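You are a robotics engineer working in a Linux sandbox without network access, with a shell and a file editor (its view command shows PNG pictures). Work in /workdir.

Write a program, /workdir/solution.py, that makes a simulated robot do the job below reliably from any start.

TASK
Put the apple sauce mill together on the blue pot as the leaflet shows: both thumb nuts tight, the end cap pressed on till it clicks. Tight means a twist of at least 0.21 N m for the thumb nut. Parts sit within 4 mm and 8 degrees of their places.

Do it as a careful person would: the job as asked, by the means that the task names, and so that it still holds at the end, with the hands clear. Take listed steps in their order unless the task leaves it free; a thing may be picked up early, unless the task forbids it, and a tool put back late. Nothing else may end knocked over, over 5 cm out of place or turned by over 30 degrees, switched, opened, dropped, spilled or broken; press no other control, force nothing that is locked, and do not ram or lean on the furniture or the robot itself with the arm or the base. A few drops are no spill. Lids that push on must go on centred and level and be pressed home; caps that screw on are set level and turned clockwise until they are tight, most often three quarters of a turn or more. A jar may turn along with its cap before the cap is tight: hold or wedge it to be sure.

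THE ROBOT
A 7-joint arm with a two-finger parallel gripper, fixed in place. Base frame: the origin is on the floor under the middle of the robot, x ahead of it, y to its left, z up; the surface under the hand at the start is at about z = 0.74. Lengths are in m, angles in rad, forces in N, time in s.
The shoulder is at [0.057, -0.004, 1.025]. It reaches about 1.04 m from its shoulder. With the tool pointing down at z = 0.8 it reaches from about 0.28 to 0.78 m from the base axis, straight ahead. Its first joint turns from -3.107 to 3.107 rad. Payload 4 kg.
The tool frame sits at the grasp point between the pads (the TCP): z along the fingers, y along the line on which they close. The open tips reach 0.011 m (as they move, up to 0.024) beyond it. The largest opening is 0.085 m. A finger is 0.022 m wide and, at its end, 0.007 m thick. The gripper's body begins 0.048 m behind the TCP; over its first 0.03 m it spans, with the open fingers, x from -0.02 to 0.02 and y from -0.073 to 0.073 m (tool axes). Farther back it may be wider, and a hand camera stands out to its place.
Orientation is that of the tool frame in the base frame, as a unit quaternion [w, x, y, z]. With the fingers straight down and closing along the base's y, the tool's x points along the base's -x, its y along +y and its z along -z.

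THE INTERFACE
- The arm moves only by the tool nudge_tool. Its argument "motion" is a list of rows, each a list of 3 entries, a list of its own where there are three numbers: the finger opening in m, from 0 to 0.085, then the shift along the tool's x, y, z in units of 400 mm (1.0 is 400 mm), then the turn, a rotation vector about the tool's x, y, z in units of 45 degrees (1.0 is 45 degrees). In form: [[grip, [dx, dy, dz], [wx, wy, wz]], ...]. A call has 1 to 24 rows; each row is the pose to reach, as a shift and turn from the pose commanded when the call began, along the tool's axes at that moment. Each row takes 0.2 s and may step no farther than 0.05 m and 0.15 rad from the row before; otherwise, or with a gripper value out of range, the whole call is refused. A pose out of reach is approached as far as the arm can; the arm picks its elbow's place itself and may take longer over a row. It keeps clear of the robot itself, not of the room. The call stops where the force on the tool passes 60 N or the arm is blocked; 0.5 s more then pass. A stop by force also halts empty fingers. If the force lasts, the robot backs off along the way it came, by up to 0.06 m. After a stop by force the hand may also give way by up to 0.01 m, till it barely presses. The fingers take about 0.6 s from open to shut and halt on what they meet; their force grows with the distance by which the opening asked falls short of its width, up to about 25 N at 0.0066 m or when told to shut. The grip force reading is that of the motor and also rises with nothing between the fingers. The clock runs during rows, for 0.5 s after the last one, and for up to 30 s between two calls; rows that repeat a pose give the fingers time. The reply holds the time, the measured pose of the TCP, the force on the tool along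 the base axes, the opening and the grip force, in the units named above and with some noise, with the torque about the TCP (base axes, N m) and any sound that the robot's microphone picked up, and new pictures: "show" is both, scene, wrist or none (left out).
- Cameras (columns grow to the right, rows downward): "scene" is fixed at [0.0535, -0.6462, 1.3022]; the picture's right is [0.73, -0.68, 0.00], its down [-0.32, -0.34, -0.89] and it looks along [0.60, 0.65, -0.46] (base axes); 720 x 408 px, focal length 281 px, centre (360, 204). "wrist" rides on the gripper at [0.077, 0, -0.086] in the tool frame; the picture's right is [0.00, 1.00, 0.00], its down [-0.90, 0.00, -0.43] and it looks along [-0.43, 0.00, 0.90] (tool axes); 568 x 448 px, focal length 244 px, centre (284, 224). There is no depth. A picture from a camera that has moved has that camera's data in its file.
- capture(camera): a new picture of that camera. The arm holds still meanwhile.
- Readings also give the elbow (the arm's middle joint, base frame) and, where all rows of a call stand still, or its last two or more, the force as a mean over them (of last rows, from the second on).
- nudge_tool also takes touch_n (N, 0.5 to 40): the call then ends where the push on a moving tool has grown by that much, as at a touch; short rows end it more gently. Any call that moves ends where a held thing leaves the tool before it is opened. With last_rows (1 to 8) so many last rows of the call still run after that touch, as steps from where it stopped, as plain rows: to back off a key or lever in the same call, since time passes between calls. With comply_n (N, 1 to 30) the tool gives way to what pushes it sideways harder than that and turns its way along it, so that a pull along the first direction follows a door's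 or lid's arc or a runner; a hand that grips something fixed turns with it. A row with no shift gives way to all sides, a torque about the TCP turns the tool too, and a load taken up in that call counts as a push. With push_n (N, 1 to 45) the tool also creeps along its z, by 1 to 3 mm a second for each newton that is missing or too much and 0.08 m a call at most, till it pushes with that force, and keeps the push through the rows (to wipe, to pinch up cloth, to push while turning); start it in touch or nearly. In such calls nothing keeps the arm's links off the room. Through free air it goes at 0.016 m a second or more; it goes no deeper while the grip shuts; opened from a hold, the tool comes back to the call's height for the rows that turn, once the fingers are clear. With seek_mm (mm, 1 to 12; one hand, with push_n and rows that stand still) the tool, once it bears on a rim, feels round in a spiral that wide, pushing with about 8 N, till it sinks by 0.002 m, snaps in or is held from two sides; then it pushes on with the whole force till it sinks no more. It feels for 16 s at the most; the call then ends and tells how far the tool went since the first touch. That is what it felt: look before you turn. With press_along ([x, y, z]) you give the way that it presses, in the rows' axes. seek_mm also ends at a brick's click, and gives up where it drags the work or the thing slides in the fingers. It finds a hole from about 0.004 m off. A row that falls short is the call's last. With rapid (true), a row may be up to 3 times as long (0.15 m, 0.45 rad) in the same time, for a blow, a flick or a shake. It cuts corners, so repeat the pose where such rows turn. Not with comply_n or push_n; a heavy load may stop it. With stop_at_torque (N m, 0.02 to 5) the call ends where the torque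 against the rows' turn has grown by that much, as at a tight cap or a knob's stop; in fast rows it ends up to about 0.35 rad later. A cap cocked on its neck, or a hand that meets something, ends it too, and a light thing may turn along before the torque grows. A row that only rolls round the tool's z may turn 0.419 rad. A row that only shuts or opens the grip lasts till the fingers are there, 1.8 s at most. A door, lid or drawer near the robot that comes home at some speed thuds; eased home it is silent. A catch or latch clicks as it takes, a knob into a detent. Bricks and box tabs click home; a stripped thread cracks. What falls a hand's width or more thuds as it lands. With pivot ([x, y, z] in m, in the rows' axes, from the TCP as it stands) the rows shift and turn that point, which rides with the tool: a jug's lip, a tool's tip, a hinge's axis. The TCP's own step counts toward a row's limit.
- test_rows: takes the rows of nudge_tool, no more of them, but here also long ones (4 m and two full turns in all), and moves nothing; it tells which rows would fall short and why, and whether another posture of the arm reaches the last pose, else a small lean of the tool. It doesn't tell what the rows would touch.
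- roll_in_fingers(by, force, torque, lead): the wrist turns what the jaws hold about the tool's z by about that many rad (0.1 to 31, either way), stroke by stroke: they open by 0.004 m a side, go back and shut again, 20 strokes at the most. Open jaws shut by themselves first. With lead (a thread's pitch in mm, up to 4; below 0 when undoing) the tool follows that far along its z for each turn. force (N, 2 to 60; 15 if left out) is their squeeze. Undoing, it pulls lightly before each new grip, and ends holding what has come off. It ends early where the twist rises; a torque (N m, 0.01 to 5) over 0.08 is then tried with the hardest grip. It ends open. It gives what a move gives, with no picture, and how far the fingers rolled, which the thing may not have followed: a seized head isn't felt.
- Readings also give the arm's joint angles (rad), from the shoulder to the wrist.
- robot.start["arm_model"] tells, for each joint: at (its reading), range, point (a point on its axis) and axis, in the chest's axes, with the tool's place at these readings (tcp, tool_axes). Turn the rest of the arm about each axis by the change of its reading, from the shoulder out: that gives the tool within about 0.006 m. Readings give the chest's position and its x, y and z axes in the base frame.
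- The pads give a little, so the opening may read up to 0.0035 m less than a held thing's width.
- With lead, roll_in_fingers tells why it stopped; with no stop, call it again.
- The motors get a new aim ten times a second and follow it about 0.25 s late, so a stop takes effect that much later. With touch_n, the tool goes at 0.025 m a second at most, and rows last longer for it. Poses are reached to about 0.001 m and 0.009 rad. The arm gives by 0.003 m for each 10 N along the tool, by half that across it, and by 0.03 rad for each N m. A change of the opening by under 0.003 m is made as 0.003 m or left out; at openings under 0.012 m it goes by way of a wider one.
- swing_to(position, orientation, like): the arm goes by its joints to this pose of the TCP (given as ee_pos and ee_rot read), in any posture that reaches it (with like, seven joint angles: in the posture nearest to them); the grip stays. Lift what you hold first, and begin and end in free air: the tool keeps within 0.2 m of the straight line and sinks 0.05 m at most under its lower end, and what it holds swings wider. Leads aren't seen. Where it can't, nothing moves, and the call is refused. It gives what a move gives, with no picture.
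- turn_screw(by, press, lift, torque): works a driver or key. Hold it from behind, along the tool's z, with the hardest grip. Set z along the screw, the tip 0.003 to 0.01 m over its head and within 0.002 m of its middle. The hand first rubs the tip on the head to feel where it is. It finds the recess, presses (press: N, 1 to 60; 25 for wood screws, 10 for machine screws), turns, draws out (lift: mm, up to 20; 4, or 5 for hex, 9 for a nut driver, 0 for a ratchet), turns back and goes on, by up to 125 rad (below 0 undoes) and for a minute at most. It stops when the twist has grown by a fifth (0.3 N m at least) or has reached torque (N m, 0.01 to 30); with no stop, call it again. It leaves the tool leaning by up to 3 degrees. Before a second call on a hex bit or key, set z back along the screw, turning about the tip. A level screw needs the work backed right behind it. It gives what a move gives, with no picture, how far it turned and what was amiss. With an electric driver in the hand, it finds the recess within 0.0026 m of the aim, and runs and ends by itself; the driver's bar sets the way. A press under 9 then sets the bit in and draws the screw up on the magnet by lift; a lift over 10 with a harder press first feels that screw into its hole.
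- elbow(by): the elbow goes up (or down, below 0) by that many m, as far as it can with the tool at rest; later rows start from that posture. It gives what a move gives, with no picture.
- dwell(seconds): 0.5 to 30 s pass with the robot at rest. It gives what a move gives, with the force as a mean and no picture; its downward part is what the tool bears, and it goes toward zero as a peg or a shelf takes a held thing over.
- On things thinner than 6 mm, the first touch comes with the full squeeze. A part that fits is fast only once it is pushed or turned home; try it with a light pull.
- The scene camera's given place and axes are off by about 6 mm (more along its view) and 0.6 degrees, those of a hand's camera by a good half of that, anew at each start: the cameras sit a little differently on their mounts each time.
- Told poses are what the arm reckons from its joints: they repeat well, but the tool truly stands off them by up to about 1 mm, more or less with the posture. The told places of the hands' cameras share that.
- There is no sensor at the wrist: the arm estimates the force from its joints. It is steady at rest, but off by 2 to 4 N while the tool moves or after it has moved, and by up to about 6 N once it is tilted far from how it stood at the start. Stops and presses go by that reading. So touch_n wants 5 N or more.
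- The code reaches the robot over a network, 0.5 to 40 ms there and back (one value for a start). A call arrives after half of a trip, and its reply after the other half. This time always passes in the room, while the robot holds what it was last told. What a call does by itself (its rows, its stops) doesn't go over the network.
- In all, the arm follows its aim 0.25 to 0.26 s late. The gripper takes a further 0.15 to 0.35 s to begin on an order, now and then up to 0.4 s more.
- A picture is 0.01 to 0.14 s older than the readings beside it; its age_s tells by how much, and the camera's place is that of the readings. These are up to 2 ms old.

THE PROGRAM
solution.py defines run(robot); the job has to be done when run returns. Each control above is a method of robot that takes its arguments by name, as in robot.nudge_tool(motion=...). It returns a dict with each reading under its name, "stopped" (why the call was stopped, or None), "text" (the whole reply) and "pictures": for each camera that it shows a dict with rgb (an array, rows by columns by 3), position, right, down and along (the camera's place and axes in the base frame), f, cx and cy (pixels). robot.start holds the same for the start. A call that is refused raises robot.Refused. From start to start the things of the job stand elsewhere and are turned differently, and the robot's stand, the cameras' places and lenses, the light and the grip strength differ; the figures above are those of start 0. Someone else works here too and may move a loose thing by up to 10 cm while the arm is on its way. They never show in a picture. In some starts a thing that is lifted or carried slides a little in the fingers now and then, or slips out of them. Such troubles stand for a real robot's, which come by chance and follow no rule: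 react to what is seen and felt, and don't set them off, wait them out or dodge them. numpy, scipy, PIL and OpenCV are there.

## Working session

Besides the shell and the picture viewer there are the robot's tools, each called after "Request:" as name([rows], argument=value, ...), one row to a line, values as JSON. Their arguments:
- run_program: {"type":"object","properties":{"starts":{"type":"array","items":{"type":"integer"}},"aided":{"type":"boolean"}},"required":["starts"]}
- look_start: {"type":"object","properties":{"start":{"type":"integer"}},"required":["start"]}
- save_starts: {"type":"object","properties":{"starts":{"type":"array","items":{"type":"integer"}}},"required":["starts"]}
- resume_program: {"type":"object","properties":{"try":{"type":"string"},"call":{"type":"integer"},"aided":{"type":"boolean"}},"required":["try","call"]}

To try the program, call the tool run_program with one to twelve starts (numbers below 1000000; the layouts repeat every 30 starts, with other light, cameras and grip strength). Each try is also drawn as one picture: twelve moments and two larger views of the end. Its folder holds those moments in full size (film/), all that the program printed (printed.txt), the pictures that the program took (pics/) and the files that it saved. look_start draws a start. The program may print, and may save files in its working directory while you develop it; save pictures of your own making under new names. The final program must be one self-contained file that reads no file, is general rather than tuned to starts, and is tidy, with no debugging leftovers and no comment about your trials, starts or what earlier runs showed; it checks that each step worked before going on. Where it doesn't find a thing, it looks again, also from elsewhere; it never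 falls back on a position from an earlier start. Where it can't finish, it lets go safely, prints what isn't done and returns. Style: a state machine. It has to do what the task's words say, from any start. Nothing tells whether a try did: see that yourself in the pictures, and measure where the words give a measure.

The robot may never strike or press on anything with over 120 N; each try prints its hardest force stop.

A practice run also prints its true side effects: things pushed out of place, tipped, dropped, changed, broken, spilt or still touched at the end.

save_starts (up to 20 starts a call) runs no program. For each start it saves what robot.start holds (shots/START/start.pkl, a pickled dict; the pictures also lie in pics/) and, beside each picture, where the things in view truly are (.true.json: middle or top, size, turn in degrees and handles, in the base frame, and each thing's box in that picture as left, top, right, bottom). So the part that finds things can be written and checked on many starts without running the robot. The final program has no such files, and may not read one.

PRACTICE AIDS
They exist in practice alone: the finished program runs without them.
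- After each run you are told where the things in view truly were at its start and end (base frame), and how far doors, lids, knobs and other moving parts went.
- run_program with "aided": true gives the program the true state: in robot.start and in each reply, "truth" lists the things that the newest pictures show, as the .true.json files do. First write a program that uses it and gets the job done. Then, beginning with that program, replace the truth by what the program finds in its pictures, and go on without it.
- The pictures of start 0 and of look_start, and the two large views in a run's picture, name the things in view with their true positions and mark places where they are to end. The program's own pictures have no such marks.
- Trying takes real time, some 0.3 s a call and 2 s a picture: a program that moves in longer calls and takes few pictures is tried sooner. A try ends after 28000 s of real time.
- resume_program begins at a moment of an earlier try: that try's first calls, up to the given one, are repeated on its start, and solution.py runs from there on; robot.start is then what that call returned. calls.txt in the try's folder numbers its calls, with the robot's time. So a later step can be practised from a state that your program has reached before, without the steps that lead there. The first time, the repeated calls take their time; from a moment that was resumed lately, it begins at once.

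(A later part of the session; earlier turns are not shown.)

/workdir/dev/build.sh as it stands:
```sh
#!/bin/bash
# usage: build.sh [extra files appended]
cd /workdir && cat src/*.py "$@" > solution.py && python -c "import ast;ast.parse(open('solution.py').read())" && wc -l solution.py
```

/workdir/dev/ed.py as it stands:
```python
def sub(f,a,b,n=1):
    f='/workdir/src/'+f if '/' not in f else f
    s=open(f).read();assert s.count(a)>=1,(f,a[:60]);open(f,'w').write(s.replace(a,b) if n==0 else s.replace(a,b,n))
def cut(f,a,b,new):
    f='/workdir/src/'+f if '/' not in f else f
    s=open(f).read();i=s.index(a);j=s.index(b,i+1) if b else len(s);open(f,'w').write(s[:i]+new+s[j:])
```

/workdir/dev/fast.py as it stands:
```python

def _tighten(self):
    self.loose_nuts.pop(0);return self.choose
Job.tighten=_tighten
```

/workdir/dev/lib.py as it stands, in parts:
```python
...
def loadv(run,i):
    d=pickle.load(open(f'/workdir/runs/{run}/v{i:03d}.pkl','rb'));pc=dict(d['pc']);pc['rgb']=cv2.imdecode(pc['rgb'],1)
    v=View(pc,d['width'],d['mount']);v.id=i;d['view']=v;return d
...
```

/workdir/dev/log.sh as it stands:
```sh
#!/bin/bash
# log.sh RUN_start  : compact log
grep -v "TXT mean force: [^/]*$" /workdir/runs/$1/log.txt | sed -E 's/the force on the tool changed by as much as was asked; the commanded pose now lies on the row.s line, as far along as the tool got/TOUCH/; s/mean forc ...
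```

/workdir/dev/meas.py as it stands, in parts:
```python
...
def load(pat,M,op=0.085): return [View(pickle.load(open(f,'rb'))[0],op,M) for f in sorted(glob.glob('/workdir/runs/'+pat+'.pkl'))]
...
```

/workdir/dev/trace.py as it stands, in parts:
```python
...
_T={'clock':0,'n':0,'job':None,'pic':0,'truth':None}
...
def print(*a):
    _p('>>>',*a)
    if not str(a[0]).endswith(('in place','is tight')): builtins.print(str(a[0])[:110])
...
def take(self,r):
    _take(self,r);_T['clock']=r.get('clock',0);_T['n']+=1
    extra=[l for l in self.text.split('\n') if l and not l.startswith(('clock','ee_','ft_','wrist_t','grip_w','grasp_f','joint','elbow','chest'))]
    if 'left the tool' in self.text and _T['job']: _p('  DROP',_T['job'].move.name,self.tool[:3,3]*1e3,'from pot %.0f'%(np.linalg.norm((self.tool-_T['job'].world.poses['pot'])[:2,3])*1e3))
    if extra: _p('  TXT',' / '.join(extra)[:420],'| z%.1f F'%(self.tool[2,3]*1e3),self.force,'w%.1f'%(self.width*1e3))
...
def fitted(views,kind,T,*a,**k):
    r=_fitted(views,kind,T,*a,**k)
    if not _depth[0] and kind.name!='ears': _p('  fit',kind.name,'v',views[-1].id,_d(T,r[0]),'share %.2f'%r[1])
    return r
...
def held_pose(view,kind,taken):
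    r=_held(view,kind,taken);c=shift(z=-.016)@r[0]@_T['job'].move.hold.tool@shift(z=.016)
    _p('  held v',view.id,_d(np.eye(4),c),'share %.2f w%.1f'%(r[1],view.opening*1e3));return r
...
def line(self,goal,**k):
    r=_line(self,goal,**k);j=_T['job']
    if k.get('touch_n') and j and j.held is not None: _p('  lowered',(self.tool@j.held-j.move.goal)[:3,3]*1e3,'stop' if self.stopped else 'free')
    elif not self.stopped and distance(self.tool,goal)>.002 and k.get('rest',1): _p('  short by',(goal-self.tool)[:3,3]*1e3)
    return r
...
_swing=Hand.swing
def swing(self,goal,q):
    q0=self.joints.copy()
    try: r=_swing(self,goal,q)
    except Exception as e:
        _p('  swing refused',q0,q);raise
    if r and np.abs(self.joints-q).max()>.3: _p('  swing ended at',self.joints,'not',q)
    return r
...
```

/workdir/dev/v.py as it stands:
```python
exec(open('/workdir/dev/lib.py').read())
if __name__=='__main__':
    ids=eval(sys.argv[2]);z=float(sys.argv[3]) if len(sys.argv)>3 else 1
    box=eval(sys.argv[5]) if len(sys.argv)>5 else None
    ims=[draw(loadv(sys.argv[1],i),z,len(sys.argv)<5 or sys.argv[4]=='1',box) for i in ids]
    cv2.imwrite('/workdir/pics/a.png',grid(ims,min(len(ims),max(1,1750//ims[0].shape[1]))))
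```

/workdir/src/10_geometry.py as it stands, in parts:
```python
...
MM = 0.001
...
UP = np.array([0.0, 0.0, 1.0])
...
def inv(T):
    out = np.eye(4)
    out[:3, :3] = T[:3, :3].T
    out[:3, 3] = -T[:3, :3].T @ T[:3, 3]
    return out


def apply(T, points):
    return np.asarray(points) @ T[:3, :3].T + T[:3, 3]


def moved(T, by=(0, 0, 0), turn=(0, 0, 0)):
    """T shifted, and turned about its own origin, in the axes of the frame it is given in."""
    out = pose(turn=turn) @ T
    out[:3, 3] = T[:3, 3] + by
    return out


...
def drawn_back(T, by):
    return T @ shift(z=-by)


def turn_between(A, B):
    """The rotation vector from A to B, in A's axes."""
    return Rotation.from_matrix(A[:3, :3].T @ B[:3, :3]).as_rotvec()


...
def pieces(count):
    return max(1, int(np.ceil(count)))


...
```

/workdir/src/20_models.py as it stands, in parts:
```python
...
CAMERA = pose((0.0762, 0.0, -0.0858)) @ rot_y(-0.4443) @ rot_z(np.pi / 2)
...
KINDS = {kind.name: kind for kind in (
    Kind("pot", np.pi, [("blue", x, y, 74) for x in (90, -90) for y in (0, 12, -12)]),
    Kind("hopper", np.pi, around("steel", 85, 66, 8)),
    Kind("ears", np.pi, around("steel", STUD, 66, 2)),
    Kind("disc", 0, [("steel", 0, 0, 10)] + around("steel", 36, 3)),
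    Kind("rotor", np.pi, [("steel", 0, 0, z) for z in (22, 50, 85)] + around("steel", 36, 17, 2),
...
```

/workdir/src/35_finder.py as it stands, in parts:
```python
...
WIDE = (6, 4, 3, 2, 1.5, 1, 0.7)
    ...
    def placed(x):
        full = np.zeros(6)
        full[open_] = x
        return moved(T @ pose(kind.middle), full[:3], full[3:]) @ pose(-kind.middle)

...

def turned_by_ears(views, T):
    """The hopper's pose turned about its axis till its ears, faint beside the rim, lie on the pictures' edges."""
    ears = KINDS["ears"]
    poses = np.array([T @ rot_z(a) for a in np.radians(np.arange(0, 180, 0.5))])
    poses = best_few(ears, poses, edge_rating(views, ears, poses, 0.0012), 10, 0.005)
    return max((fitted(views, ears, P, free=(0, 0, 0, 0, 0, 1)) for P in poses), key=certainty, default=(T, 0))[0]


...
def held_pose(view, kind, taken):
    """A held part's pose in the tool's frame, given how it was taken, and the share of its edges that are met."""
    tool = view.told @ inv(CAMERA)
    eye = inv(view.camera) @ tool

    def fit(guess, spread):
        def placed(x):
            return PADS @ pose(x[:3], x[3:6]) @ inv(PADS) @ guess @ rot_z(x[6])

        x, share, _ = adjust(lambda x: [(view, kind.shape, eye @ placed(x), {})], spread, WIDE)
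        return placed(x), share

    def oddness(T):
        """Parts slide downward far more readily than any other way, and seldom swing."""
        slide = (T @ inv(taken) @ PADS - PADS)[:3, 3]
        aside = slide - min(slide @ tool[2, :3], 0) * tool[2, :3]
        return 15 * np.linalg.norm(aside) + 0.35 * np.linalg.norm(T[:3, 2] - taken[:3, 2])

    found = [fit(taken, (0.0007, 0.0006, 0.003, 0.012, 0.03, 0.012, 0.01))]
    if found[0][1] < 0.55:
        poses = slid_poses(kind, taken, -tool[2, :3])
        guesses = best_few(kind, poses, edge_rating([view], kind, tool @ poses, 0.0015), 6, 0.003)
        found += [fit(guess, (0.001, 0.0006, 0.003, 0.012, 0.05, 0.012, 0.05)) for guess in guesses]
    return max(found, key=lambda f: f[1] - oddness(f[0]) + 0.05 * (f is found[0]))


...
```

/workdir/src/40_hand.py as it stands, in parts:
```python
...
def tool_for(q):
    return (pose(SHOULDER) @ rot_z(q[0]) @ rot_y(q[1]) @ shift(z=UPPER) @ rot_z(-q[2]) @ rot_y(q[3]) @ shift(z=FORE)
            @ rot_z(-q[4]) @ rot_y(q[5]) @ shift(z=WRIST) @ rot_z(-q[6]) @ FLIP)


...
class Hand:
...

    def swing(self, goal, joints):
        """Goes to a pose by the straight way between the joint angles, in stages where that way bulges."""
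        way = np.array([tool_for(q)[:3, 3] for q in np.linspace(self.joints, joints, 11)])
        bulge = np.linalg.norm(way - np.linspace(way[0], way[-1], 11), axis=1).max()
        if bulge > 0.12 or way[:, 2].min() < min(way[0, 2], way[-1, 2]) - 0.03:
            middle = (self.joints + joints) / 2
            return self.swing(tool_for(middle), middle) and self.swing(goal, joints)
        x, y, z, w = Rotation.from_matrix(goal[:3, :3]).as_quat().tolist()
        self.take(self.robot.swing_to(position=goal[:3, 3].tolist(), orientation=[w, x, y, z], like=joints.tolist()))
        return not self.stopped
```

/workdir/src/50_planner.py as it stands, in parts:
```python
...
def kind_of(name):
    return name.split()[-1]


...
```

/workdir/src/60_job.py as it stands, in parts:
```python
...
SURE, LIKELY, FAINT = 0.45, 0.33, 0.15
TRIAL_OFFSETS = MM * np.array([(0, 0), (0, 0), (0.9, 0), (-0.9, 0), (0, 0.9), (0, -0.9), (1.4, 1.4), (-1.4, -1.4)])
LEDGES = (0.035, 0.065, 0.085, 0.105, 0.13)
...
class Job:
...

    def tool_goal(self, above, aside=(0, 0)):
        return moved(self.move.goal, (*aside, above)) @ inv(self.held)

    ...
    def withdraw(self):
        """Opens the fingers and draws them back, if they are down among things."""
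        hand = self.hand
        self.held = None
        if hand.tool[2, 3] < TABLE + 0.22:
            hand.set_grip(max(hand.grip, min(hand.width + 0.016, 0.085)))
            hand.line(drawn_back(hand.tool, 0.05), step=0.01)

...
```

Request:
run_program(starts=[12,13,14,15,16,17,18,19,20,21])

```text
start 12: the program ran to its end; ended at 475 s after 280 calls; force stops 0; side effects: none; picture: runs/024_start12/film.png
truly, at the start (base frame, m): mill pot middle [0.666, 0.151, 0.813], turned -75.0 degrees; mill hopper middle [0.685, 0.468, 0.773], turned -115.0 degrees; sieve disc middle [0.417, 0.069, 0.75], turned 158.0 degrees; mill rotor middle [0.605, -0.227, 0.787], turned 125.0 degrees; spacer sleeve middle [0.418, 0.375, 0.755], turned -33.0 degrees; bridge bar middle [0.457, -0.147, 0.745], turned 79.0 degrees; mill crank middle [0.562, -0.063, 0.761], turned -74.0 degrees; thumb nut middle [0.807, 0.152, 0.749], turned 7.0 degrees; thumb nut middle [0.489, 0.304, 0.749], turned -47.0 degrees; end cap middle [0.722, -0.133, 0.748], turned -25.0 degrees; topping spoon middle [0.775, -0.24, 0.809], turned -90.0 degrees; rotor rest middle [0.715, -0.055, 0.756], turned -90.0 degrees; topping spoon middle [0.775, -0.29, 0.809], turned -90.0 degrees; caddy deck middle [0.615, -0.408, 0.754], turned -90.0 degrees; topping spoon middle [0.775, -0.34, 0.809], turned -90.0 degrees; spoon block middle [0.775, -0.345, 0.755], turned -90.0 degrees
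truly, at the end (base frame, m): mill pot middle [0.664, 0.151, 0.813], turned -74.0 degrees; mill hopper middle [0.664, 0.15, 0.832], turned -74.0 degrees; sieve disc middle [0.663, 0.151, 0.812], turned 158.0 degrees; mill rotor middle [0.663, 0.15, 0.855], turned 106.0 degrees; spacer sleeve middle [0.663, 0.15, 0.849], turned -62.0 degrees; bridge bar middle [0.663, 0.151, 0.87], turned 106.0 degrees; mill crank middle [0.673, 0.117, 0.899], turned -75.0 degrees; thumb nut middle [0.693, 0.051, 0.89], turned -6.0 degrees; thumb nut middle [0.635, 0.251, 0.89], turned -52.0 degrees; end cap middle [0.664, 0.149, 0.901], turned 3.0 degrees; rotor rest middle [0.715, -0.055, 0.756], turned -90.0 degrees; topping spoon middle [0.775, -0.24, 0.809], turned -90.0 degrees; topping spoon middle [0.775, -0.29, 0.809], turned -90.0 degrees; topping spoon middle [0.775, -0.34, 0.809], turned -90.0 degrees; spoon block middle [0.775, -0.345, 0.755], turned -90.0 degrees; apple sauce mill leaflet middle [0.941, 0.134, 0.873], turned -90.0 degrees
approach: the second nut is not where it was
the mill is together, both nuts are tight and the cap has clicked

start 13: the program ran to its end; ended at 676 s after 401 calls; force stops 0; side effects: none; picture: runs/024_start13/film.png
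truly, at the start (base frame, m): mill pot middle [0.627, 0.231, 0.813], turned -78.0 degrees; mill hopper middle [0.645, 0.548, 0.773], turned -105.0 degrees; sieve disc middle [0.561, 0.021, 0.75], turned -92.0 degrees; mill rotor middle [0.602, -0.13, 0.787], turned -133.0 degrees; spacer sleeve middle [0.356, 0.534, 0.755], turned -165.0 degrees; bridge bar middle [0.432, 0.127, 0.745], turned -99.0 degrees; mill crank middle [0.765, -0.093, 0.761], turned -165.0 degrees; thumb nut middle [0.447, 0.417, 0.749], turned 23.0 degrees; thumb nut middle [0.484, 0.544, 0.749], turned 20.0 degrees; end cap middle [0.493, -0.093, 0.748], turned -102.0 degrees
truly, at the end (base frame, m): mill pot middle [0.627, 0.231, 0.813], turned -78.0 degrees; mill hopper middle [0.628, 0.231, 0.832], turned -78.0 degrees; sieve disc middle [0.627, 0.231, 0.812], turned -88.0 degrees; mill rotor middle [0.627, 0.231, 0.855], turned -80.0 degrees; bridge bar middle [0.627, 0.231, 0.87], turned -78.0 degrees; mill crank middle [0.634, 0.197, 0.899], turned -79.0 degrees; thumb nut middle [0.648, 0.13, 0.89], turned -6.0 degrees; topping spoon middle [0.725, -0.19, 0.809], turned -90.0 degrees; rotor rest middle [0.665, -0.005, 0.756], turned -90.0 degrees; topping spoon middle [0.725, -0.24, 0.809], turned -90.0 degrees; topping spoon middle [0.725, -0.29, 0.809], turned -90.0 degrees; spoon block middle [0.725, -0.295, 0.755], turned -90.0 degrees; apple sauce mill leaflet middle [0.851, 0.171, 0.873], turned -87.0 degrees; topping spoon middle [0.725, -0.34, 0.809], turned -90.0 degrees; caddy deck middle [0.565, -0.358, 0.754], turned -90.0 degrees; carrying handle middle [0.725, -0.396, 0.78], turned -90.0 degrees
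carry: stopped in row 4: the held thing left the tool; the commanded pose is now the measured one
approach: the disc is not where it was
carry: stopped in row 8: the held thing left the tool; the commanded pose is now the measured one
the mill is together, both nuts are tight and the cap has clicked

start 14: the program ran to its end; ended at 578 s after 340 calls; force stops 0; side effects: none; picture: runs/024_start14/film.png
truly, at the start (base frame, m): mill pot middle [0.726, 0.063, 0.813], turned -99.0 degrees; mill hopper middle [0.559, 0.446, 0.773], turned -33.0 degrees; sieve disc middle [0.635, -0.197, 0.75], turned -95.0 degrees; mill rotor middle [0.566, -0.138, 0.781], turned -157.0 degrees; spacer sleeve middle [0.562, 0.169, 0.755], turned 51.0 degrees; bridge bar middle [0.459, -0.06, 0.745], turned 104.0 degrees; mill crank middle [0.853, 0.022, 0.761], turned 96.0 degrees; thumb nut middle [0.452, 0.194, 0.749], turned 173.0 degrees; thumb nut middle [0.586, -0.003, 0.749], turned 24.0 degrees; end cap middle [0.55, -0.259, 0.748], turned -158.0 degrees
truly, at the end (base frame, m): mill pot middle [0.705, 0.055, 0.813], turned -100.0 degrees; mill hopper middle [0.705, 0.055, 0.832], turned -100.0 degrees; sieve disc middle [0.705, 0.055, 0.812], turned -42.0 degrees; mill rotor middle [0.706, 0.055, 0.855], turned 79.0 degrees; bridge bar middle [0.706, 0.055, 0.87], turned 80.0 degrees; mill crank middle [0.712, 0.089, 0.899], turned 79.0 degrees; thumb nut middle [0.686, -0.047, 0.89], turned 137.0 degrees; thumb nut middle [0.724, 0.158, 0.89], turned 39.0 degrees; end cap middle [0.706, 0.056, 0.901], turned -124.0 degrees; rotor rest middle [0.765, -0.155, 0.756], turned -90.0 degrees; topping spoon middle [0.825, -0.34, 0.809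], turned -90.0 degrees; apple sauce mill leaflet middle [0.994, 0.05, 0.873], turned -90.0 degrees; topping spoon middle [0.825, -0.39, 0.809], turned -90.0 degrees
carry: the held thing left the tool; the commanded pose is now the measured one
the mill is together, both nuts are tight and the cap has clicked

start 15: the program ran to its end; ended at 541 s after 322 calls; force stops 0; side effects: none; picture: runs/024_start15/film.png
truly, at the start (base frame, m): mill pot middle [0.683, 0.162, 0.813], turned -88.0 degrees; mill hopper middle [0.713, 0.46, 0.773], turned -80.0 degrees; sieve disc middle [0.599, -0.107, 0.75], turned -71.0 degrees; mill rotor middle [0.474, 0.042, 0.787], turned 170.0 degrees; spacer sleeve middle [0.396, 0.316, 0.755], turned 155.0 degrees; bridge bar middle [0.455, 0.23, 0.745], turned -167.0 degrees; mill crank middle [0.792, -0.163, 0.761], turned -138.0 degrees; thumb nut middle [0.574, 0.389, 0.749], turned 82.0 degrees; thumb nut middle [0.512, 0.452, 0.749], turned 100.0 degrees; end cap middle [0.556, -0.012, 0.748], turned 178.0 degrees
truly, at the end (base frame, m): mill pot middle [0.683, 0.161, 0.813], turned -88.0 degrees; mill hopper middle [0.683, 0.162, 0.832], turned -88.0 degrees; sieve disc middle [0.683, 0.161, 0.812], turned -88.0 degrees; mill rotor middle [0.683, 0.16, 0.855], turned 92.0 degrees; bridge bar middle [0.683, 0.161, 0.87], turned -88.0 degrees; mill crank middle [0.685, 0.126, 0.899], turned -88.0 degrees; thumb nut middle [0.686, 0.058, 0.89], turned 59.0 degrees; end cap middle [0.683, 0.16, 0.901], turned -167.0 degrees; rotor rest middle [0.715, -0.055, 0.756], turned -90.0 degrees; topping spoon middle [0.775, -0.24, 0.809], turned -90.0 degrees; topping spoon middle [0.775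, -0.29, 0.809], turned -90.0 degrees; topping spoon middle [0.775, -0.34, 0.809], turned -90.0 degrees; spoon block middle [0.775, -0.345, 0.755], turned -90.0 degrees; apple sauce mill leaflet middle [0.944, 0.15, 0.873], turned -90.0 degrees; topping spoon middle [0.775, -0.39, 0.809], turned -90.0 degrees; caddy deck middle [0.615, -0.408, 0.754], turned -90.0 degrees
carry: the held thing left the tool; the commanded pose is now the measured one
grasp: stopped in row 6: the held thing left the tool; the commanded pose is now the measured one
the mill is together, both nuts are tight and the cap has clicked

start 16: the program ran to its end; ended at 678 s after 393 calls; force stops 0; side effects: none; picture: runs/024_start16/film.png
truly, at the start (base frame, m): mill pot middle [0.734, 0.091, 0.813], turned -96.0 degrees; mill hopper middle [0.636, 0.401, 0.773], turned 99.0 degrees; sieve disc middle [0.432, -0.027, 0.75], turned 69.0 degrees; mill rotor middle [0.563, -0.225, 0.787], turned -34.0 degrees; spacer sleeve middle [0.602, 0.103, 0.755], turned 23.0 degrees; bridge bar middle [0.532, 0.026, 0.745], turned -91.0 degrees; mill crank middle [0.429, -0.143, 0.761], turned -33.0 degrees; thumb nut middle [0.488, 0.233, 0.749], turned 61.0 degrees; thumb nut middle [0.485, 0.327, 0.749], turned 160.0 degrees; end cap middle [0.658, -0.324, 0.748], turned 50.0 degrees
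truly, at the end (base frame, m): mill pot middle [0.708, 0.051, 0.813], turned -99.0 degrees; mill hopper middle [0.709, 0.05, 0.832], turned 82.0 degrees; sieve disc middle [0.709, 0.051, 0.812], turned 75.0 degrees; mill rotor middle [0.71, 0.051, 0.855], turned -99.0 degrees; spacer sleeve middle [0.71, 0.052, 0.849], turned -3.0 degrees; bridge bar middle [0.71, 0.051, 0.87], turned -99.0 degrees; mill crank middle [0.715, 0.085, 0.899], turned 81.0 degrees; thumb nut middle [0.693, -0.052, 0.89], turned -50.0 degrees; thumb nut middle [0.724, 0.154, 0.89], turned 144.0 degrees; end cap middle [0.71, 0.052, 0.901], turned 78.0 degrees; rotor rest middle [0.606, -0.172, 0.756], turned -78.0 degrees; apple sauce mill leaflet middle [0.944, 0.05, 0.873], turned -90.0 degrees; topping spoon middle [0.775, -0.34, 0.809], turned -90.0 degrees; topping spoon middle [0.775, -0.39, 0.809], turned -90.0 degrees
carry: stopped in row 6: the held thing left the tool; the commanded pose is now the measured one
grasp: stopped in row 6: the held thing left the tool; the commanded pose is now the measured one
the mill is together, both nuts are tight and the cap has clicked

start 17: the program ran to its end; ended at 491 s after 290 calls; force stops 0; side effects: none; picture: runs/024_start17/film.png
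truly, at the start (base frame, m): mill pot middle [0.679, 0.19, 0.813], turned 83.0 degrees; mill hopper middle [0.784, 0.505, 0.773], turned -22.0 degrees; sieve disc middle [0.619, -0.081, 0.75], turned -110.0 degrees; mill rotor middle [0.512, -0.108, 0.787], turned 147.0 degrees; spacer sleeve middle [0.502, 0.522, 0.755], turned 87.0 degrees; bridge bar middle [0.472, 0.118, 0.745], turned 106.0 degrees; mill crank middle [0.805, 0.031, 0.761], turned -176.0 degrees; thumb nut middle [0.846, 0.334, 0.749], turned -64.0 degrees; thumb nut middle [0.534, 0.379, 0.749], turned 77.0 degrees; end cap middle [0.651, -0.22, 0.748], turned -115.0 degrees
truly, at the end (base frame, m): mill pot middle [0.663, 0.182, 0.813], turned 81.0 degrees; mill hopper middle [0.664, 0.183, 0.832], turned -99.0 degrees; sieve disc middle [0.664, 0.182, 0.812], turned -127.0 degrees; mill rotor middle [0.664, 0.182, 0.855], turned -100.0 degrees; spacer sleeve middle [0.665, 0.182, 0.849], turned 58.0 degrees; bridge bar middle [0.664, 0.182, 0.87], turned 81.0 degrees; mill crank middle [0.658, 0.148, 0.899], turned -100.0 degrees; thumb nut middle [0.679, 0.285, 0.89], turned -70.0 degrees; thumb nut middle [0.647, 0.08, 0.89], turned 39.0 degrees; end cap middle [0.664, 0.181, 0.901], turned -84.0 degrees; rotor rest middle [0.765, -0.055, 0.756], turned -90.0 degrees; topping spoon middle [0.825, -0.24, 0.809], turned -90.0 degrees; topping spoon middle [0.825, -0.29, 0.809], turned -90.0 degrees; apple sauce mill leaflet middle [0.979, 0.047, 0.873], turned -87.0 degrees; topping spoon middle [0.825, -0.34, 0.809], turned -90.0 degrees; spoon block middle [0.825, -0.345, 0.755], turned -90.0 degrees
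approach: the hopper is not where it was
the mill is together, both nuts are tight and the cap has clicked

start 18: the program ran to its end; ended at 435 s after 273 calls; force stops 0; side effects: none; picture: runs/024_start18/film.png
truly, at the start (base frame, m): mill pot middle [0.705, 0.165, 0.813], turned -168.0 degrees; mill hopper middle [0.752, 0.44, 0.773], turned 70.0 degrees; sieve disc middle [0.541, -0.189, 0.75], turned 97.0 degrees; mill rotor middle [0.525, -0.098, 0.787], turned -122.0 degrees; spacer sleeve middle [0.395, 0.438, 0.755], turned -2.0 degrees; bridge bar middle [0.455, 0.282, 0.745], turned 36.0 degrees; mill crank middle [0.663, -0.14, 0.761], turned -82.0 degrees; thumb nut middle [0.608, -0.034, 0.749], turned -35.0 degrees; thumb nut middle [0.479, 0.429, 0.749], turned 70.0 degrees; end cap middle [0.73, -0.124, 0.748], turned 68.0 degrees; rotor rest middle [0.765, -0.055, 0.756], turned -90.0 degrees; topping spoon middle [0.825, -0.24, 0.809], turned -90.0 degrees; topping spoon middle [0.825, -0.29, 0.809], turned -90.0 degrees; caddy deck middle [0.665, -0.408, 0.754], turned -90.0 degrees
truly, at the end (base frame, m): mill pot middle [0.625, 0.092, 0.813], turned -172.0 degrees; mill hopper middle [0.625, 0.093, 0.832], turned 8.0 degrees; sieve disc middle [0.624, 0.092, 0.812], turned 119.0 degrees; mill rotor middle [0.625, 0.092, 0.855], turned -173.0 degrees; spacer sleeve middle [0.625, 0.092, 0.849], turned -29.0 degrees; bridge bar middle [0.625, 0.091, 0.87], turned 8.0 degrees; mill crank middle [0.659, 0.096, 0.899], turned 7.0 degrees; thumb nut middle [0.728, 0.106, 0.89], turned -93.0 degrees; thumb nut middle [0.522, 0.078, 0.89], turned 30.0 degrees; end cap middle [0.626, 0.092, 0.901], turned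 93.0 degrees; rotor rest middle [0.765, -0.055, 0.756], turned -90.0 degrees; topping spoon middle [0.825, -0.24, 0.809], turned -90.0 degrees; topping spoon middle [0.825, -0.29, 0.809], turned -90.0 degrees; topping spoon middle [0.825, -0.34, 0.809], turned -90.0 degrees; spoon block middle [0.825, -0.345, 0.755], turned -90.0 degrees; topping spoon middle [0.825, -0.39, 0.809], turned -90.0 degrees
the mill is together, both nuts are tight and the cap has clicked

start 19: the program ran to its end; ended at 395 s after 235 calls; force stops 0; side effects: none; picture: runs/024_start19/film.png
truly, at the start (base frame, m): mill pot middle [0.768, 0.038, 0.813], turned -95.0 degrees; mill hopper middle [0.853, 0.43, 0.773], turned -65.0 degrees; sieve disc middle [0.621, -0.197, 0.75], turned -36.0 degrees; mill rotor middle [0.511, -0.252, 0.787], turned 131.0 degrees; spacer sleeve middle [0.736, 0.246, 0.755], turned 151.0 degrees; bridge bar middle [0.48, 0.137, 0.745], turned -80.0 degrees; mill crank middle [0.451, -0.083, 0.761], turned 107.0 degrees; thumb nut middle [0.606, -0.017, 0.749], turned -110.0 degrees; thumb nut middle [0.586, 0.259, 0.749], turned -143.0 degrees; end cap middle [0.661, -0.309, 0.748], turned 115.0 degrees
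truly, at the end (base frame, m): mill pot middle [0.72, 0.014, 0.813], turned -98.0 degrees; mill hopper middle [0.72, 0.015, 0.832], turned -98.0 degrees; sieve disc middle [0.72, 0.014, 0.812], turned -20.0 degrees; mill rotor middle [0.72, 0.014, 0.854], turned 82.0 degrees; spacer sleeve middle [0.707, 0.208, 0.751], turned 12.0 degrees; bridge bar middle [0.48, 0.137, 0.745], turned -80.0 degrees; mill crank middle [0.451, -0.083, 0.761], turned 107.0 degrees; thumb nut middle [0.606, -0.017, 0.749], turned -110.0 degrees; thumb nut middle [0.586, 0.259, 0.749], turned -143.0 degrees; end cap middle [0.661, -0.309, 0.748], turned 115.0 degrees; apple sauce mill leaflet middle [1.004, -0.038, 0.873], turned -90.0 degrees; rotor rest middle [0.765, -0.155, 0.756], turned -90.0 degrees
approach: the hopper is not where it was
carry: stopped in row 5: the held thing left the tool; the commanded pose is now the measured one
carry: it found no way there; nothing moved
carry: it found no way there; nothing moved
carry: it found no way there; nothing moved
carry: it found no way there; nothing moved
carry: it found no way there; nothing moved
carry: it found no way there; nothing moved
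not done: fit the sleeve, fit the bar, fit the first nut, fit the second nut, fit the crank, fit the cap

start 20: the program ran to its end; ended at 182 s after 97 calls; force stops 0; side effects: mill bowl is still touched; picture: runs/024_start20/film.png
truly, at the start (base frame, m): mill pot middle [0.633, 0.062, 0.813], turned -95.0 degrees; mill hopper middle [0.637, 0.317, 0.773], turned 4.0 degrees; sieve disc middle [0.553, -0.146, 0.75], turned -88.0 degrees; mill rotor middle [0.443, -0.268, 0.787], turned 160.0 degrees; spacer sleeve middle [0.455, 0.381, 0.755], turned -21.0 degrees; bridge bar middle [0.397, -0.003, 0.745], turned -33.0 degrees; mill crank middle [0.618, -0.289, 0.761], turned 138.0 degrees; thumb nut middle [0.403, 0.426, 0.749], turned 21.0 degrees; thumb nut middle [0.429, 0.22, 0.749], turned 102.0 degrees; end cap middle [0.448, -0.126, 0.748], turned -124.0 degrees; caddy deck middle [0.565, -0.508, 0.754], turned -90.0 degrees; topping spoon middle [0.725, -0.34, 0.809], turned -90.0 degrees; rotor rest middle [0.665, -0.155, 0.756], turned -90.0 degrees; topping spoon middle [0.725, -0.39, 0.809], turned -90.0 degrees
truly, at the end (base frame, m): mill pot middle [0.633, 0.062, 0.813], turned -95.0 degrees; mill hopper middle [0.789, 0.187, 0.851], turned -58.0 degrees; sieve disc middle [0.553, -0.146, 0.75], turned -88.0 degrees; mill rotor middle [0.443, -0.268, 0.787], turned 160.0 degrees; spacer sleeve middle [0.455, 0.381, 0.755], turned -21.0 degrees; bridge bar middle [0.397, -0.003, 0.745], turned -33.0 degrees; mill crank middle [0.618, -0.289, 0.761], turned 138.0 degrees; thumb nut middle [0.403, 0.426, 0.749], turned 21.0 degrees; thumb nut middle [0.429, 0.22, 0.749], turned 102.0 degrees; end cap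 middle [0.448, -0.126, 0.748], turned -124.0 degrees; apple sauce mill leaflet middle [0.904, 0.066, 0.873], turned -90.0 degrees; rotor rest middle [0.665, -0.155, 0.756], turned -90.0 degrees
seat: the hopper does not go in
carry: it found no way there; nothing moved
carry: it found no way there; nothing moved
carry: it found no way there; nothing moved
carry: it found no way there; nothing moved
carry: it found no way there; nothing moved
not done: fit the hopper, fit the disc, fit the rotor, fit the sleeve, fit the bar, fit the first nut, fit the

start 21: the program ran to its end; ended at 489 s after 302 calls; force stops 0; side effects: none; picture: runs/024_start21/film.png
truly, at the start (base frame, m): mill pot middle [0.722, 0.164, 0.813], turned 9.0 degrees; mill hopper middle [0.687, 0.511, 0.773], turned -74.0 degrees; sieve disc middle [0.613, -0.008, 0.75], turned -94.0 degrees; mill rotor middle [0.848, -0.065, 0.787], turned -105.0 degrees; spacer sleeve middle [0.513, 0.545, 0.755], turned 4.0 degrees; bridge bar middle [0.704, 0.316, 0.745], turned 1.0 degrees; mill crank middle [0.478, -0.074, 0.761], turned 116.0 degrees; thumb nut middle [0.528, 0.315, 0.749], turned 43.0 degrees; thumb nut middle [0.535, 0.395, 0.749], turned -93.0 degrees; end cap middle [0.489, 0.073, 0.748], turned 124.0 degrees
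truly, at the end (base frame, m): mill pot middle [0.623, 0.082, 0.813], turned 7.0 degrees; mill hopper middle [0.624, 0.082, 0.832], turned -173.0 degrees; sieve disc middle [0.624, 0.082, 0.812], turned -72.0 degrees; mill rotor middle [0.624, 0.082, 0.855], turned -173.0 degrees; spacer sleeve middle [0.624, 0.083, 0.849], turned -30.0 degrees; bridge bar middle [0.624, 0.082, 0.87], turned 7.0 degrees; mill crank middle [0.59, 0.078, 0.899], turned -173.0 degrees; thumb nut middle [0.52, 0.07, 0.89], turned 22.0 degrees; thumb nut middle [0.727, 0.094, 0.89], turned -129.0 degrees; end cap middle [0.623, 0.082, 0.901], turned 119.0 degrees; rotor rest middle [0.765, -0.005, 0.756], turned -90.0 degrees; topping spoon middle [0.825, -0.19, 0.809], turned -90.0 degrees; topping spoon middle [0.825, -0.24, 0.809], turned -90.0 degrees; topping spoon middle [0.825, -0.29, 0.809], turned -90.0 degrees; spoon block middle [0.825, -0.295, 0.755], turned -90.0 degrees; topping spoon middle [0.825, -0.34, 0.809], turned -90.0 degrees
approach: the disc is not where it was
the mill is together, both nuts are tight and the cap has clicked
```

```bash
cd /workdir && for s in 12 13 14 15 16 17 18 19 20 21; do dev/log.sh 024_start$s 130 | grep -E "DROP" | sed "s/^/$s /"; done; echo; dev/log.sh 024_start19 230 | sed -n '/DROP/,$p' | grep -v -E "conf (pot|hopper|bar|crank|nut|cap)" | head -40; echo; dev/log.sh 024_start20 230 | sed -n '/MOVE/,$p' | head -60; grep -i -E "touch|dropp|side eff" runs/024_start20/*.txt | grep -v log.txt | head -3;  grep -i -E "swing" runs/024_start20/calls.txt | tail -3 | cut -c1-400
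```

```text
13 [229 #107] DROP disc [562.6 20.4 886.2] from pot 220
13 [560 #335] DROP cap [492.9 -93.5 986.3] from pot 351
14 [234 #123] DROP disc [676.3 -102.1 950.1] from pot 161
15 [148 #70] DROP disc [617.4 -78.7 949.2] from pot 250
15 [215 #109] DROP disc [605.6 -95.2 808.5] from pot 269
16 [292 #164] DROP first nut [489.4 232. 923.2] from pot 286
16 [519 #302] DROP crank [410.7 -131.9 807.7] from pot 350
19 [272 #154] DROP sleeve [727.5 243.7 921.9] from pot 229

[272 #154] DROP sleeve [727.5 243.7 921.9] from pot 229
[272 #154] TXT stopped in row 5: the held thing left the tool; the commanded pose is now the measured one | z921.9 F [0.6 0.1 0.8] w0.0
[272 #154] >>> carry: stopped in row 5: the held thing left the tool; the commanded pose is now the measured one
[272 #154] RECOVER 
[275 #156] SURVEY 
[300 #175] mill v 50 [0.3 0.1 -0.4] share 0.52
[300 #175] search sleeve 0.19 [952.9 287.6 740. ] lean 0 yaw 0
[300 #175] search sleeve 0.44 [972.5 298.2 750.5] lean 90 yaw -44
[300 #175] search sleeve 0.43 [969.4 297. 752.3] lean 88 yaw 131
[323 #187] search sleeve 0.00 None 
[323 #187] search sleeve 0.00 None 
[323 #187] search sleeve 0.00 None 
[323 #187] search sleeve 0.00 None 
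[323 #187] search sleeve 0.00 None 
[357 #211] mill v 62 [0.1 -0.2 0.2] share 0.54
[357 #211] search sleeve 0.19 [957.8 290.6 740. ] lean 0 yaw 0
[357 #211] search sleeve 0.46 [972. 299.3 750.5] lean 90 yaw -42
[357 #211] search sleeve 0.47 [973.1 298.8 749. ] lean 88 yaw 121
[357 #211] found {'pot': [719, 14, 740], 'bar': [479, 137, 740], 'cap': [661, -308, 740], 'first nut': [586, 259, 740], 'second nut': [605, -17, 740], 'crank': [460, -115, 740], 'sleeve': [972, 299, 750, 90]} cpu 7
[357 #211] EXAMINE 
[366 #214] MOVE park sleeve pitch -38 cost 4.9 lean 90>0 from [972. 299.3 750.5] to [600.6 140. 740. ]
[366 #214] APPROACH sleeve
[378 #219] conf sleeve v 64 [-1. 0.2 0. 0. 0. -2.1] sure 0.47
[380 #221] conf sleeve v 65 [0.4 -0.4 0. -0. -0. -0.9] sure 0.54
[386 #225] held v 66 [-0.5 0.1 1.4 0. -1.2 -0.1] share 0.71 w21.1
[390 #227] swing refused [0. 1.1 0.4 0.9 1.8 -0.6 -1.6] [0. 0.9 0.2 1. 1.2 0.4 -0.3]
[390 #227] swing refused [0. 1.1 0.4 0.9 1.8 -0.6 -1.6] [0. 0.8 0. 1.2 0.6 1.4 1. ]
[390 #227] >>> carry: it found no way there; nothing moved
[390 #227] RECOVER 
[390 #227] swing refused [0. 1.1 0.4 0.9 1.8 -0.6 -1.6] [0.1 1.1 0.2 0.8 0.5 -0.1 -0.1]
[390 #227] swing refused [0. 1.1 0.4 0.9 1.8 -0.6 -1.6] [0.2 1.2 0. 0.7 -0.8 0.5 1.3]
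[390 #227] >>> carry: it found no way there; nothing moved
[390 #227] RECOVER 
[390 #227] swing refused [0. 1.1 0.4 0.9 1.8 -0.6 -1.6] [0.1 1.1 0.2 0.8 0.5 -0.1 -0.1]
[390 #227] swing refused [0. 1.1 0.4 0.9 1.8 -0.6 -1.6] [0.2 1.2 0. 0.7 -0.8 0.5 1.3]
[390 #227] >>> carry: it found no way there; nothing moved
[390 #227] RECOVER 
[390 #227] swing refused [0. 1.1 0.4 0.9 1.8 -0.6 -1.6] [0.1 1.1 0.2 0.8 0.5 -0.1 -0.1]
[390 #227] swing refused [0. 1.1 0.4 0.9 1.8 -0.6 -1.6] [0.2 1.2 0. 0.7 -0.8 0.5 1.3]
[390 #227] >>> carry: it found no way there; nothing moved

[94 #37] MOVE fit hopper pitch 0 cost 1.6 lean 0>0 from [636.8 317.3 740. ] to [632.5 61.6 799. ]
[94 #37] APPROACH hopper
[105 #41] conf hopper v 13 [-0.3 -0.1 0. 0. 0. -0.4] sure 0.44
[107 #43] conf hopper v 14 [-0.2 0.2 0. 0. 0. 0. ] sure 0.42
[113 #47] held v 15 [-0.1 -1.5 0. 1.1 -0.1 -0.4] share 0.52 w3.2
[131 #54] held v 16 [-0.1 -0.6 6.7 0.8 -2.3 0.1] share 0.46 w2.4
[131 #54] mill v 16 [-0.1 0. -0. ] share 0.60
[134 #56] held v 17 [0.3 -0.5 6.5 0.8 -2.4 0.3] share 0.44 w2.4
[134 #56] mill v 17 [0.1 -0.4 0. ] share 0.49
[137 #58] TXT stopped in row 3: TOUCH | z887.7 F [-1.7 0.8 -1.2] w2.4
[137 #58] lowered [0.6 0.1 24.1] stop
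[138 #60] held v 18 [0.3 -0.5 6.5 0.8 -2.3 0.3] share 0.45 w2.4
[138 #60] mill v 18 [0.2 0.2 0. ] share 0.50
[140 #62] TXT stopped in row 3: TOUCH | z887.3 F [-1.4 0.2 -0.3] w2.4
[140 #62] lowered [0.3 -0. 23.6] stop
[142 #64] held v 19 [-0.5 -0.6 6.1 0.8 -1.9 -0.2] share 0.45 w2.4
[142 #64] mill v 19 [-0.2 -0.2 0. ] share 0.50
[144 #66] TXT stopped in row 3: TOUCH | z887.3 F [0.5 -0.2 -1.6] w2.4
[144 #66] lowered [0.4 -0.9 24.1] stop
[145 #68] held v 20 [0.5 -0.4 6.5 0.8 -2. 0.5] share 0.45 w2.4
[145 #68] mill v 20 [0.1 0.3 -0. ] share 0.51
[148 #70] TXT stopped in row 2: TOUCH | z887.3 F [-0.3 -0.7 -1.9] w2.4
[148 #70] lowered [-1.1 0.4 23.8] stop
[149 #72] held v 21 [0.7 -0.4 6.6 0.8 -1.8 0.6] share 0.45 w2.4
[149 #72] mill v 21 [-0.2 -0.3 0. ] share 0.50
[151 #74] TXT stopped in row 3: TOUCH | z886.8 F [-1.6 -0.5 -1.8] w2.4
[151 #74] lowered [1.6 0.3 23.4] stop
[152 #76] held v 22 [-0. -0.4 6.4 0.8 -1.4 0.1] share 0.45 w2.4
[152 #76] mill v 22 [-0.2 0. 0. ] share 0.51
[155 #78] TXT stopped in row 2: TOUCH | z888.1 F [-0.2 -0.4 -0.3] w2.4
[155 #78] lowered [0.9 -1.8 24.6] stop
[156 #80] held v 23 [0.2 -0.4 6.6 0.8 -1.4 0.3] share 0.44 w2.4
[156 #80] mill v 23 [0.4 -0.2 0. ] share 0.50
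[158 #82] TXT stopped in row 3: TOUCH | z887.6 F [-2. -0.3 -1. ] w2.4
[158 #82] lowered [1.6 1.9 23.8] stop
[160 #84] held v 24 [0.1 -0.4 6.4 0.8 -1. 0.2] share 0.44 w2.4
[160 #84] mill v 24 [0.1 0.3 -0. ] share 0.48
[162 #86] TXT stopped in row 3: TOUCH | z887.3 F [0. 0.4 -0.5] w2.4
[162 #86] lowered [-0.8 -1.2 23.8] stop
[163 #87] >>> seat: the hopper does not go in
[163 #87] RECOVER 
[170 #89] swing refused [0.5 0.6 -0. 1.6 1.7 0.4 -0.7] [0.4 0.4 0. 1.8 2.9 -0.3 -1.2]
[170 #89] swing refused [0.5 0.7 0. 1.4 0.6 1.2 -0.3] [0.4 0.4 0. 1.8 2.9 -0.3 -1.2]
[170 #89] >>> carry: it found no way there; nothing moved
[170 #89] RECOVER 
[170 #89] swing refused [0.5 0.6 -0. 1.6 1.7 0.4 -0.7] [0.4 0.6 0. 1.9 2.4 -0.1 -0.7]
[170 #89] >>> carry: it found no way there; nothing moved
[170 #89] RECOVER 
[170 #89] swing refused [0.5 0.6 -0. 1.6 1.7 0.4 -0.7] [0.4 0.6 0. 1.9 2.4 -0.1 -0.7]
[170 #89] >>> carry: it found no way there; nothing moved
[170 #89] RECOVER 
[170 #89] swing refused [0.5 0.6 -0. 1.6 1.7 0.4 -0.7] [0.4 0.6 0. 1.9 2.4 -0.1 -0.7]
[170 #89] >>> carry: it found no way there; nothing moved
[170 #89] RECOVER 
[170 #89] swing refused [0.5 0.6 -0. 1.6 1.7 0.4 -0.7] [0.4 0.6 0. 1.9 2.4 -0.1 -0.7]
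[170 #89] >>> carry: it found no way there; nothing moved
[170 #89] RECOVER 
[170 #89] GIVE_UP 
[170 #89] >>> not done: fit the hopper, fit the disc, fit the rotor, fit the sleeve, fit the bar, fit the first nut, fit the second nut, fit the crank, fit the cap
[178 #91] TXT stopped in row 18: TOUCH | z881.9 F [-3.5 1.8 0. ] w2.4
50 127.5 s swing_to
51 130.4 s swing_to
88 169.6 s swing_to
```

```bash
cd /workdir && cat runs/02[34]_start*/log.txt | grep -c "swing ended"; cat runs/02[34]_start*/calls.txt | grep -c swing_to; cat runs/02[34]_start*/log.txt | grep "swing ended" | head -5 | cut -c1-150; python dev/v.py 024_start20 '[14,17,18]' 1.0 1; cp pics/a.png pics/b.png; python dev/v.py 024_start20 '[14,17,18]' 1.0 0; python -c "
import cv2,numpy as np
cv2.imwrite('/workdir/pics/a.png',np.vstack([cv2.imread('/workdir/pics/b.png'),cv2.imread('/workdir/pics/a.png')]))"
```

```text
0
1273
```

View /workdir/pics/a.png

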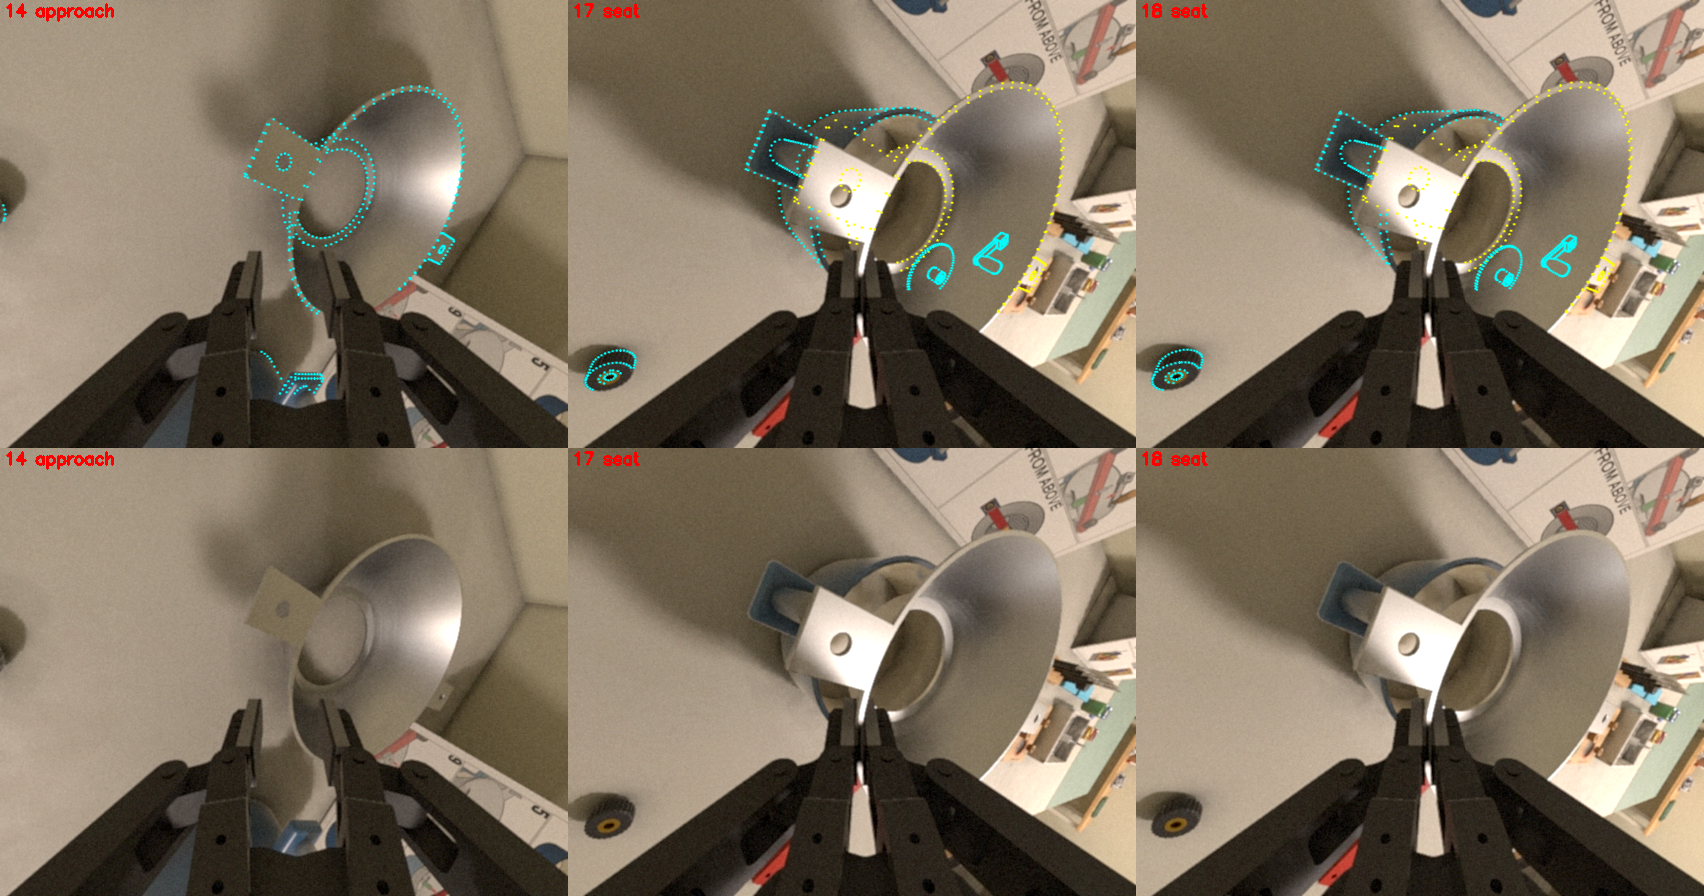

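```bash
cd /workdir && cat > /tmp/e.py <<'EOF'
exec(open('/workdir/dev/ed.py').read())
f='35_finder.py'
sub(f,'def turned_by_ears(views, T):','def turned_by_ears(views, T, span=90):')
sub(f,'np.radians(np.arange(0, 180, 0.5))','np.radians(np.arange(-span, span, 0.5))')
sub(f,'''    return max(found, key=lambda f: f[1] - oddness(f[0]) + 0.05 * (f is found[0]))
''','''    best = max(found, key=lambda f: f[1] - oddness(f[0]) + 0.05 * (f is found[0]))
    if kind.name == "hopper":
        turned = fit(inv(tool) @ turned_by_ears([view], tool @ best[0], 15), (0.001,) * 3 + (0.012,) * 4, WIDE[2:])
        best = max(best, turned, key=certainty)
    return best
''')
sub(f,'    def fit(guess, spread):','    def fit(guess, spread, reaches=WIDE):')
sub(f,'eye @ placed(x), {})], spread, WIDE)','eye @ placed(x), {})], spread, reaches)')
f='40_hand.py'
cut(f,'    def swing(',None,'''    def swing(self, goal, joints):
        """Goes to a pose by the straight way between the joint angles: in stages where it bulges, else row by row."""
        start = self.joints
        way = np.array([tool_for(q)[:3, 3] for q in np.linspace(start, joints, 11)])
        bulge = np.linalg.norm(way - np.linspace(way[0], way[-1], 11), axis=1).max()
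        if bulge > 0.12 or way[:, 2].min() < min(way[0, 2], way[-1, 2]) - 0.03:
            middle = (start + joints) / 2
            return self.swing(tool_for(middle), middle) and self.swing(goal, joints)
        x, y, z, w = Rotation.from_matrix(goal[:3, :3]).as_quat().tolist()
        try:
            self.take(self.robot.swing_to(position=goal[:3, 3].tolist(), orientation=[w, x, y, z], like=joints.tolist()))
        except self.robot.Refused:
            stages = np.linspace(start, joints, 1 + pieces(np.abs(joints - start).max() / 0.25))
            return all(self.line(T, 0.03, 0.1, rest=0) for T in [*map(tool_for, stages[1:-1]), goal])
        return not self.stopped
''')
f='60_job.py'
sub(f,'TRIAL_OFFSETS = MM * np.array([(0, 0), (0, 0), (0.9, 0), (-0.9, 0), (0, 0.9), (0, -0.9), (1.4, 1.4), (-1.4, -1.4)])','''TRIAL_OFFSETS = MM * np.array([(0, 0, 0), (0, 0, 0), (0, 0, 1.4), (0, 0, -1.4), (0.9, 0, 0), (-0.9, 0, 0), (0, 0.9, 0),
                               (0, -0.9, 0), (1.4, 1.4, 0), (-1.4, -1.4, 0), (1.4, -1.4, 0), (-1.4, 1.4, 0)])''')
sub(f,'''    def tool_goal(self, above, aside=(0, 0)):
        return moved(self.move.goal, (*aside, above)) @ inv(self.held)''','''    def tool_goal(self, above, aside=(0, 0, 0)):
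        """The tool's pose with the part above its goal; aside shifts the part in x and y, and its ends round."""
        turn = aside[2] / KINDS[kind_of(self.move.name)].size
        return moved(self.move.goal, (*aside[:2], above), turn * UP) @ inv(self.held)''')
sub(f,'hand.line(drawn_back(hand.tool, 0.05), step=0.01)','hand.line(drawn_back(hand.tool, 0.07), step=0.01)')
t='/workdir/dev/trace.py'
cut(t,'    try: r=_swing(self,goal,q)','    if r and np.abs','    n=_T["n"];r=_swing(self,goal,q)\n')
EOF
python /tmp/e.py; cat > /tmp/t.py <<'EOF'
exec(open('/workdir/dev/lib.py').read())
import re
for run in sorted(glob.glob('runs/02[34]_start*')):
    o=[]
    for f in sorted(glob.glob(run+'/v0[12]*.pkl')):
        d=pickle.load(open(f,'rb'))
        if d['held'] is None or d['move'][0]!='hopper': continue
        d=loadv(run[5:],int(f[-7:-4]));v=d['view'];H=d['move'][1][0]
        T,sh=held_pose(v,KINDS['hopper'],inv(H))
        e=fitted([v],KINDS['ears'],d['tool']@T,free=(0,0,0,0,0,1),reaches=(1,.7))[1]
        o.append('%.1f/%.2f/%.2f'%(np.degrees(turn_between(inv(H),T)[2]),sh,e))
        if len(o)>3: break
    print(run[5:],'a%.0f'%np.degrees(np.arctan2(*apply(H@CAMERA,(0,0,0))[1::-1])),*o)
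EOF
python /tmp/t.py
```

```text
023_start0 a122 1.4/0.60/0.45 1.4/0.63/0.45 1.3/0.65/0.56
023_start1 a2 -0.6/0.59/0.60 -1.9/0.61/0.62 -1.9/0.61/0.64
023_start10 a17 1.7/0.69/0.66 1.5/0.69/0.59 1.4/0.70/0.62
023_start2 a167 0.1/0.68/0.63 0.1/0.65/0.52 0.1/0.65/0.56
023_start4 a-178 -0.1/0.68/0.68 -0.1/0.68/0.66 -0.1/0.68/0.65
023_start5 a-178 -0.7/0.57/0.56 -0.8/0.58/0.57 -0.7/0.57/0.57
023_start6 a-178 -0.3/0.58/0.61 -0.4/0.58/0.56 -0.4/0.57/0.54
023_start7 a2 -0.6/0.62/0.59 -0.5/0.67/0.64 -0.4/0.66/0.63
023_start8 a17 1.6/0.54/0.52 1.3/0.58/0.58 1.3/0.58/0.59
023_start9 a-178 -0.7/0.60/0.57 -2.5/0.63/0.61 -2.3/0.64/0.63
024_start12 a17 1.4/0.69/0.56 1.5/0.70/0.65 1.4/0.70/0.64
024_start13 a47 -1.9/0.56/0.63 -2.0/0.59/0.61 -2.1/0.61/0.58
024_start14 a2 -0.4/0.65/0.62 -0.5/0.62/0.63 -0.5/0.64/0.62
024_start15 a2 -0.5/0.63/0.64 -2.1/0.66/0.68 -2.1/0.69/0.66
024_start16 a17 1.5/0.69/0.65 1.3/0.65/0.61 1.3/0.66/0.64
024_start17 a-2 0.5/0.61/0.55 0.5/0.63/0.63 0.6/0.65/0.69
024_start18 a-92 -0.7/0.61/0.53 -1.0/0.64/0.62 -1.1/0.65/0.69
024_start19 a-137 -1.0/0.60/0.59 -0.9/0.64/0.65 -1.0/0.64/0.73
024_start20 a178 0.3/0.52/0.60 1.9/0.59/0.66 1.9/0.56/0.59 2.0/0.56/0.62
024_start21 a-122 -0.5/0.63/0.58 -0.7/0.70/0.67
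```

```bash
cd /workdir && dev/build.sh dev/trace.py dev/fast.py
```

```text
2026 solution.py
```

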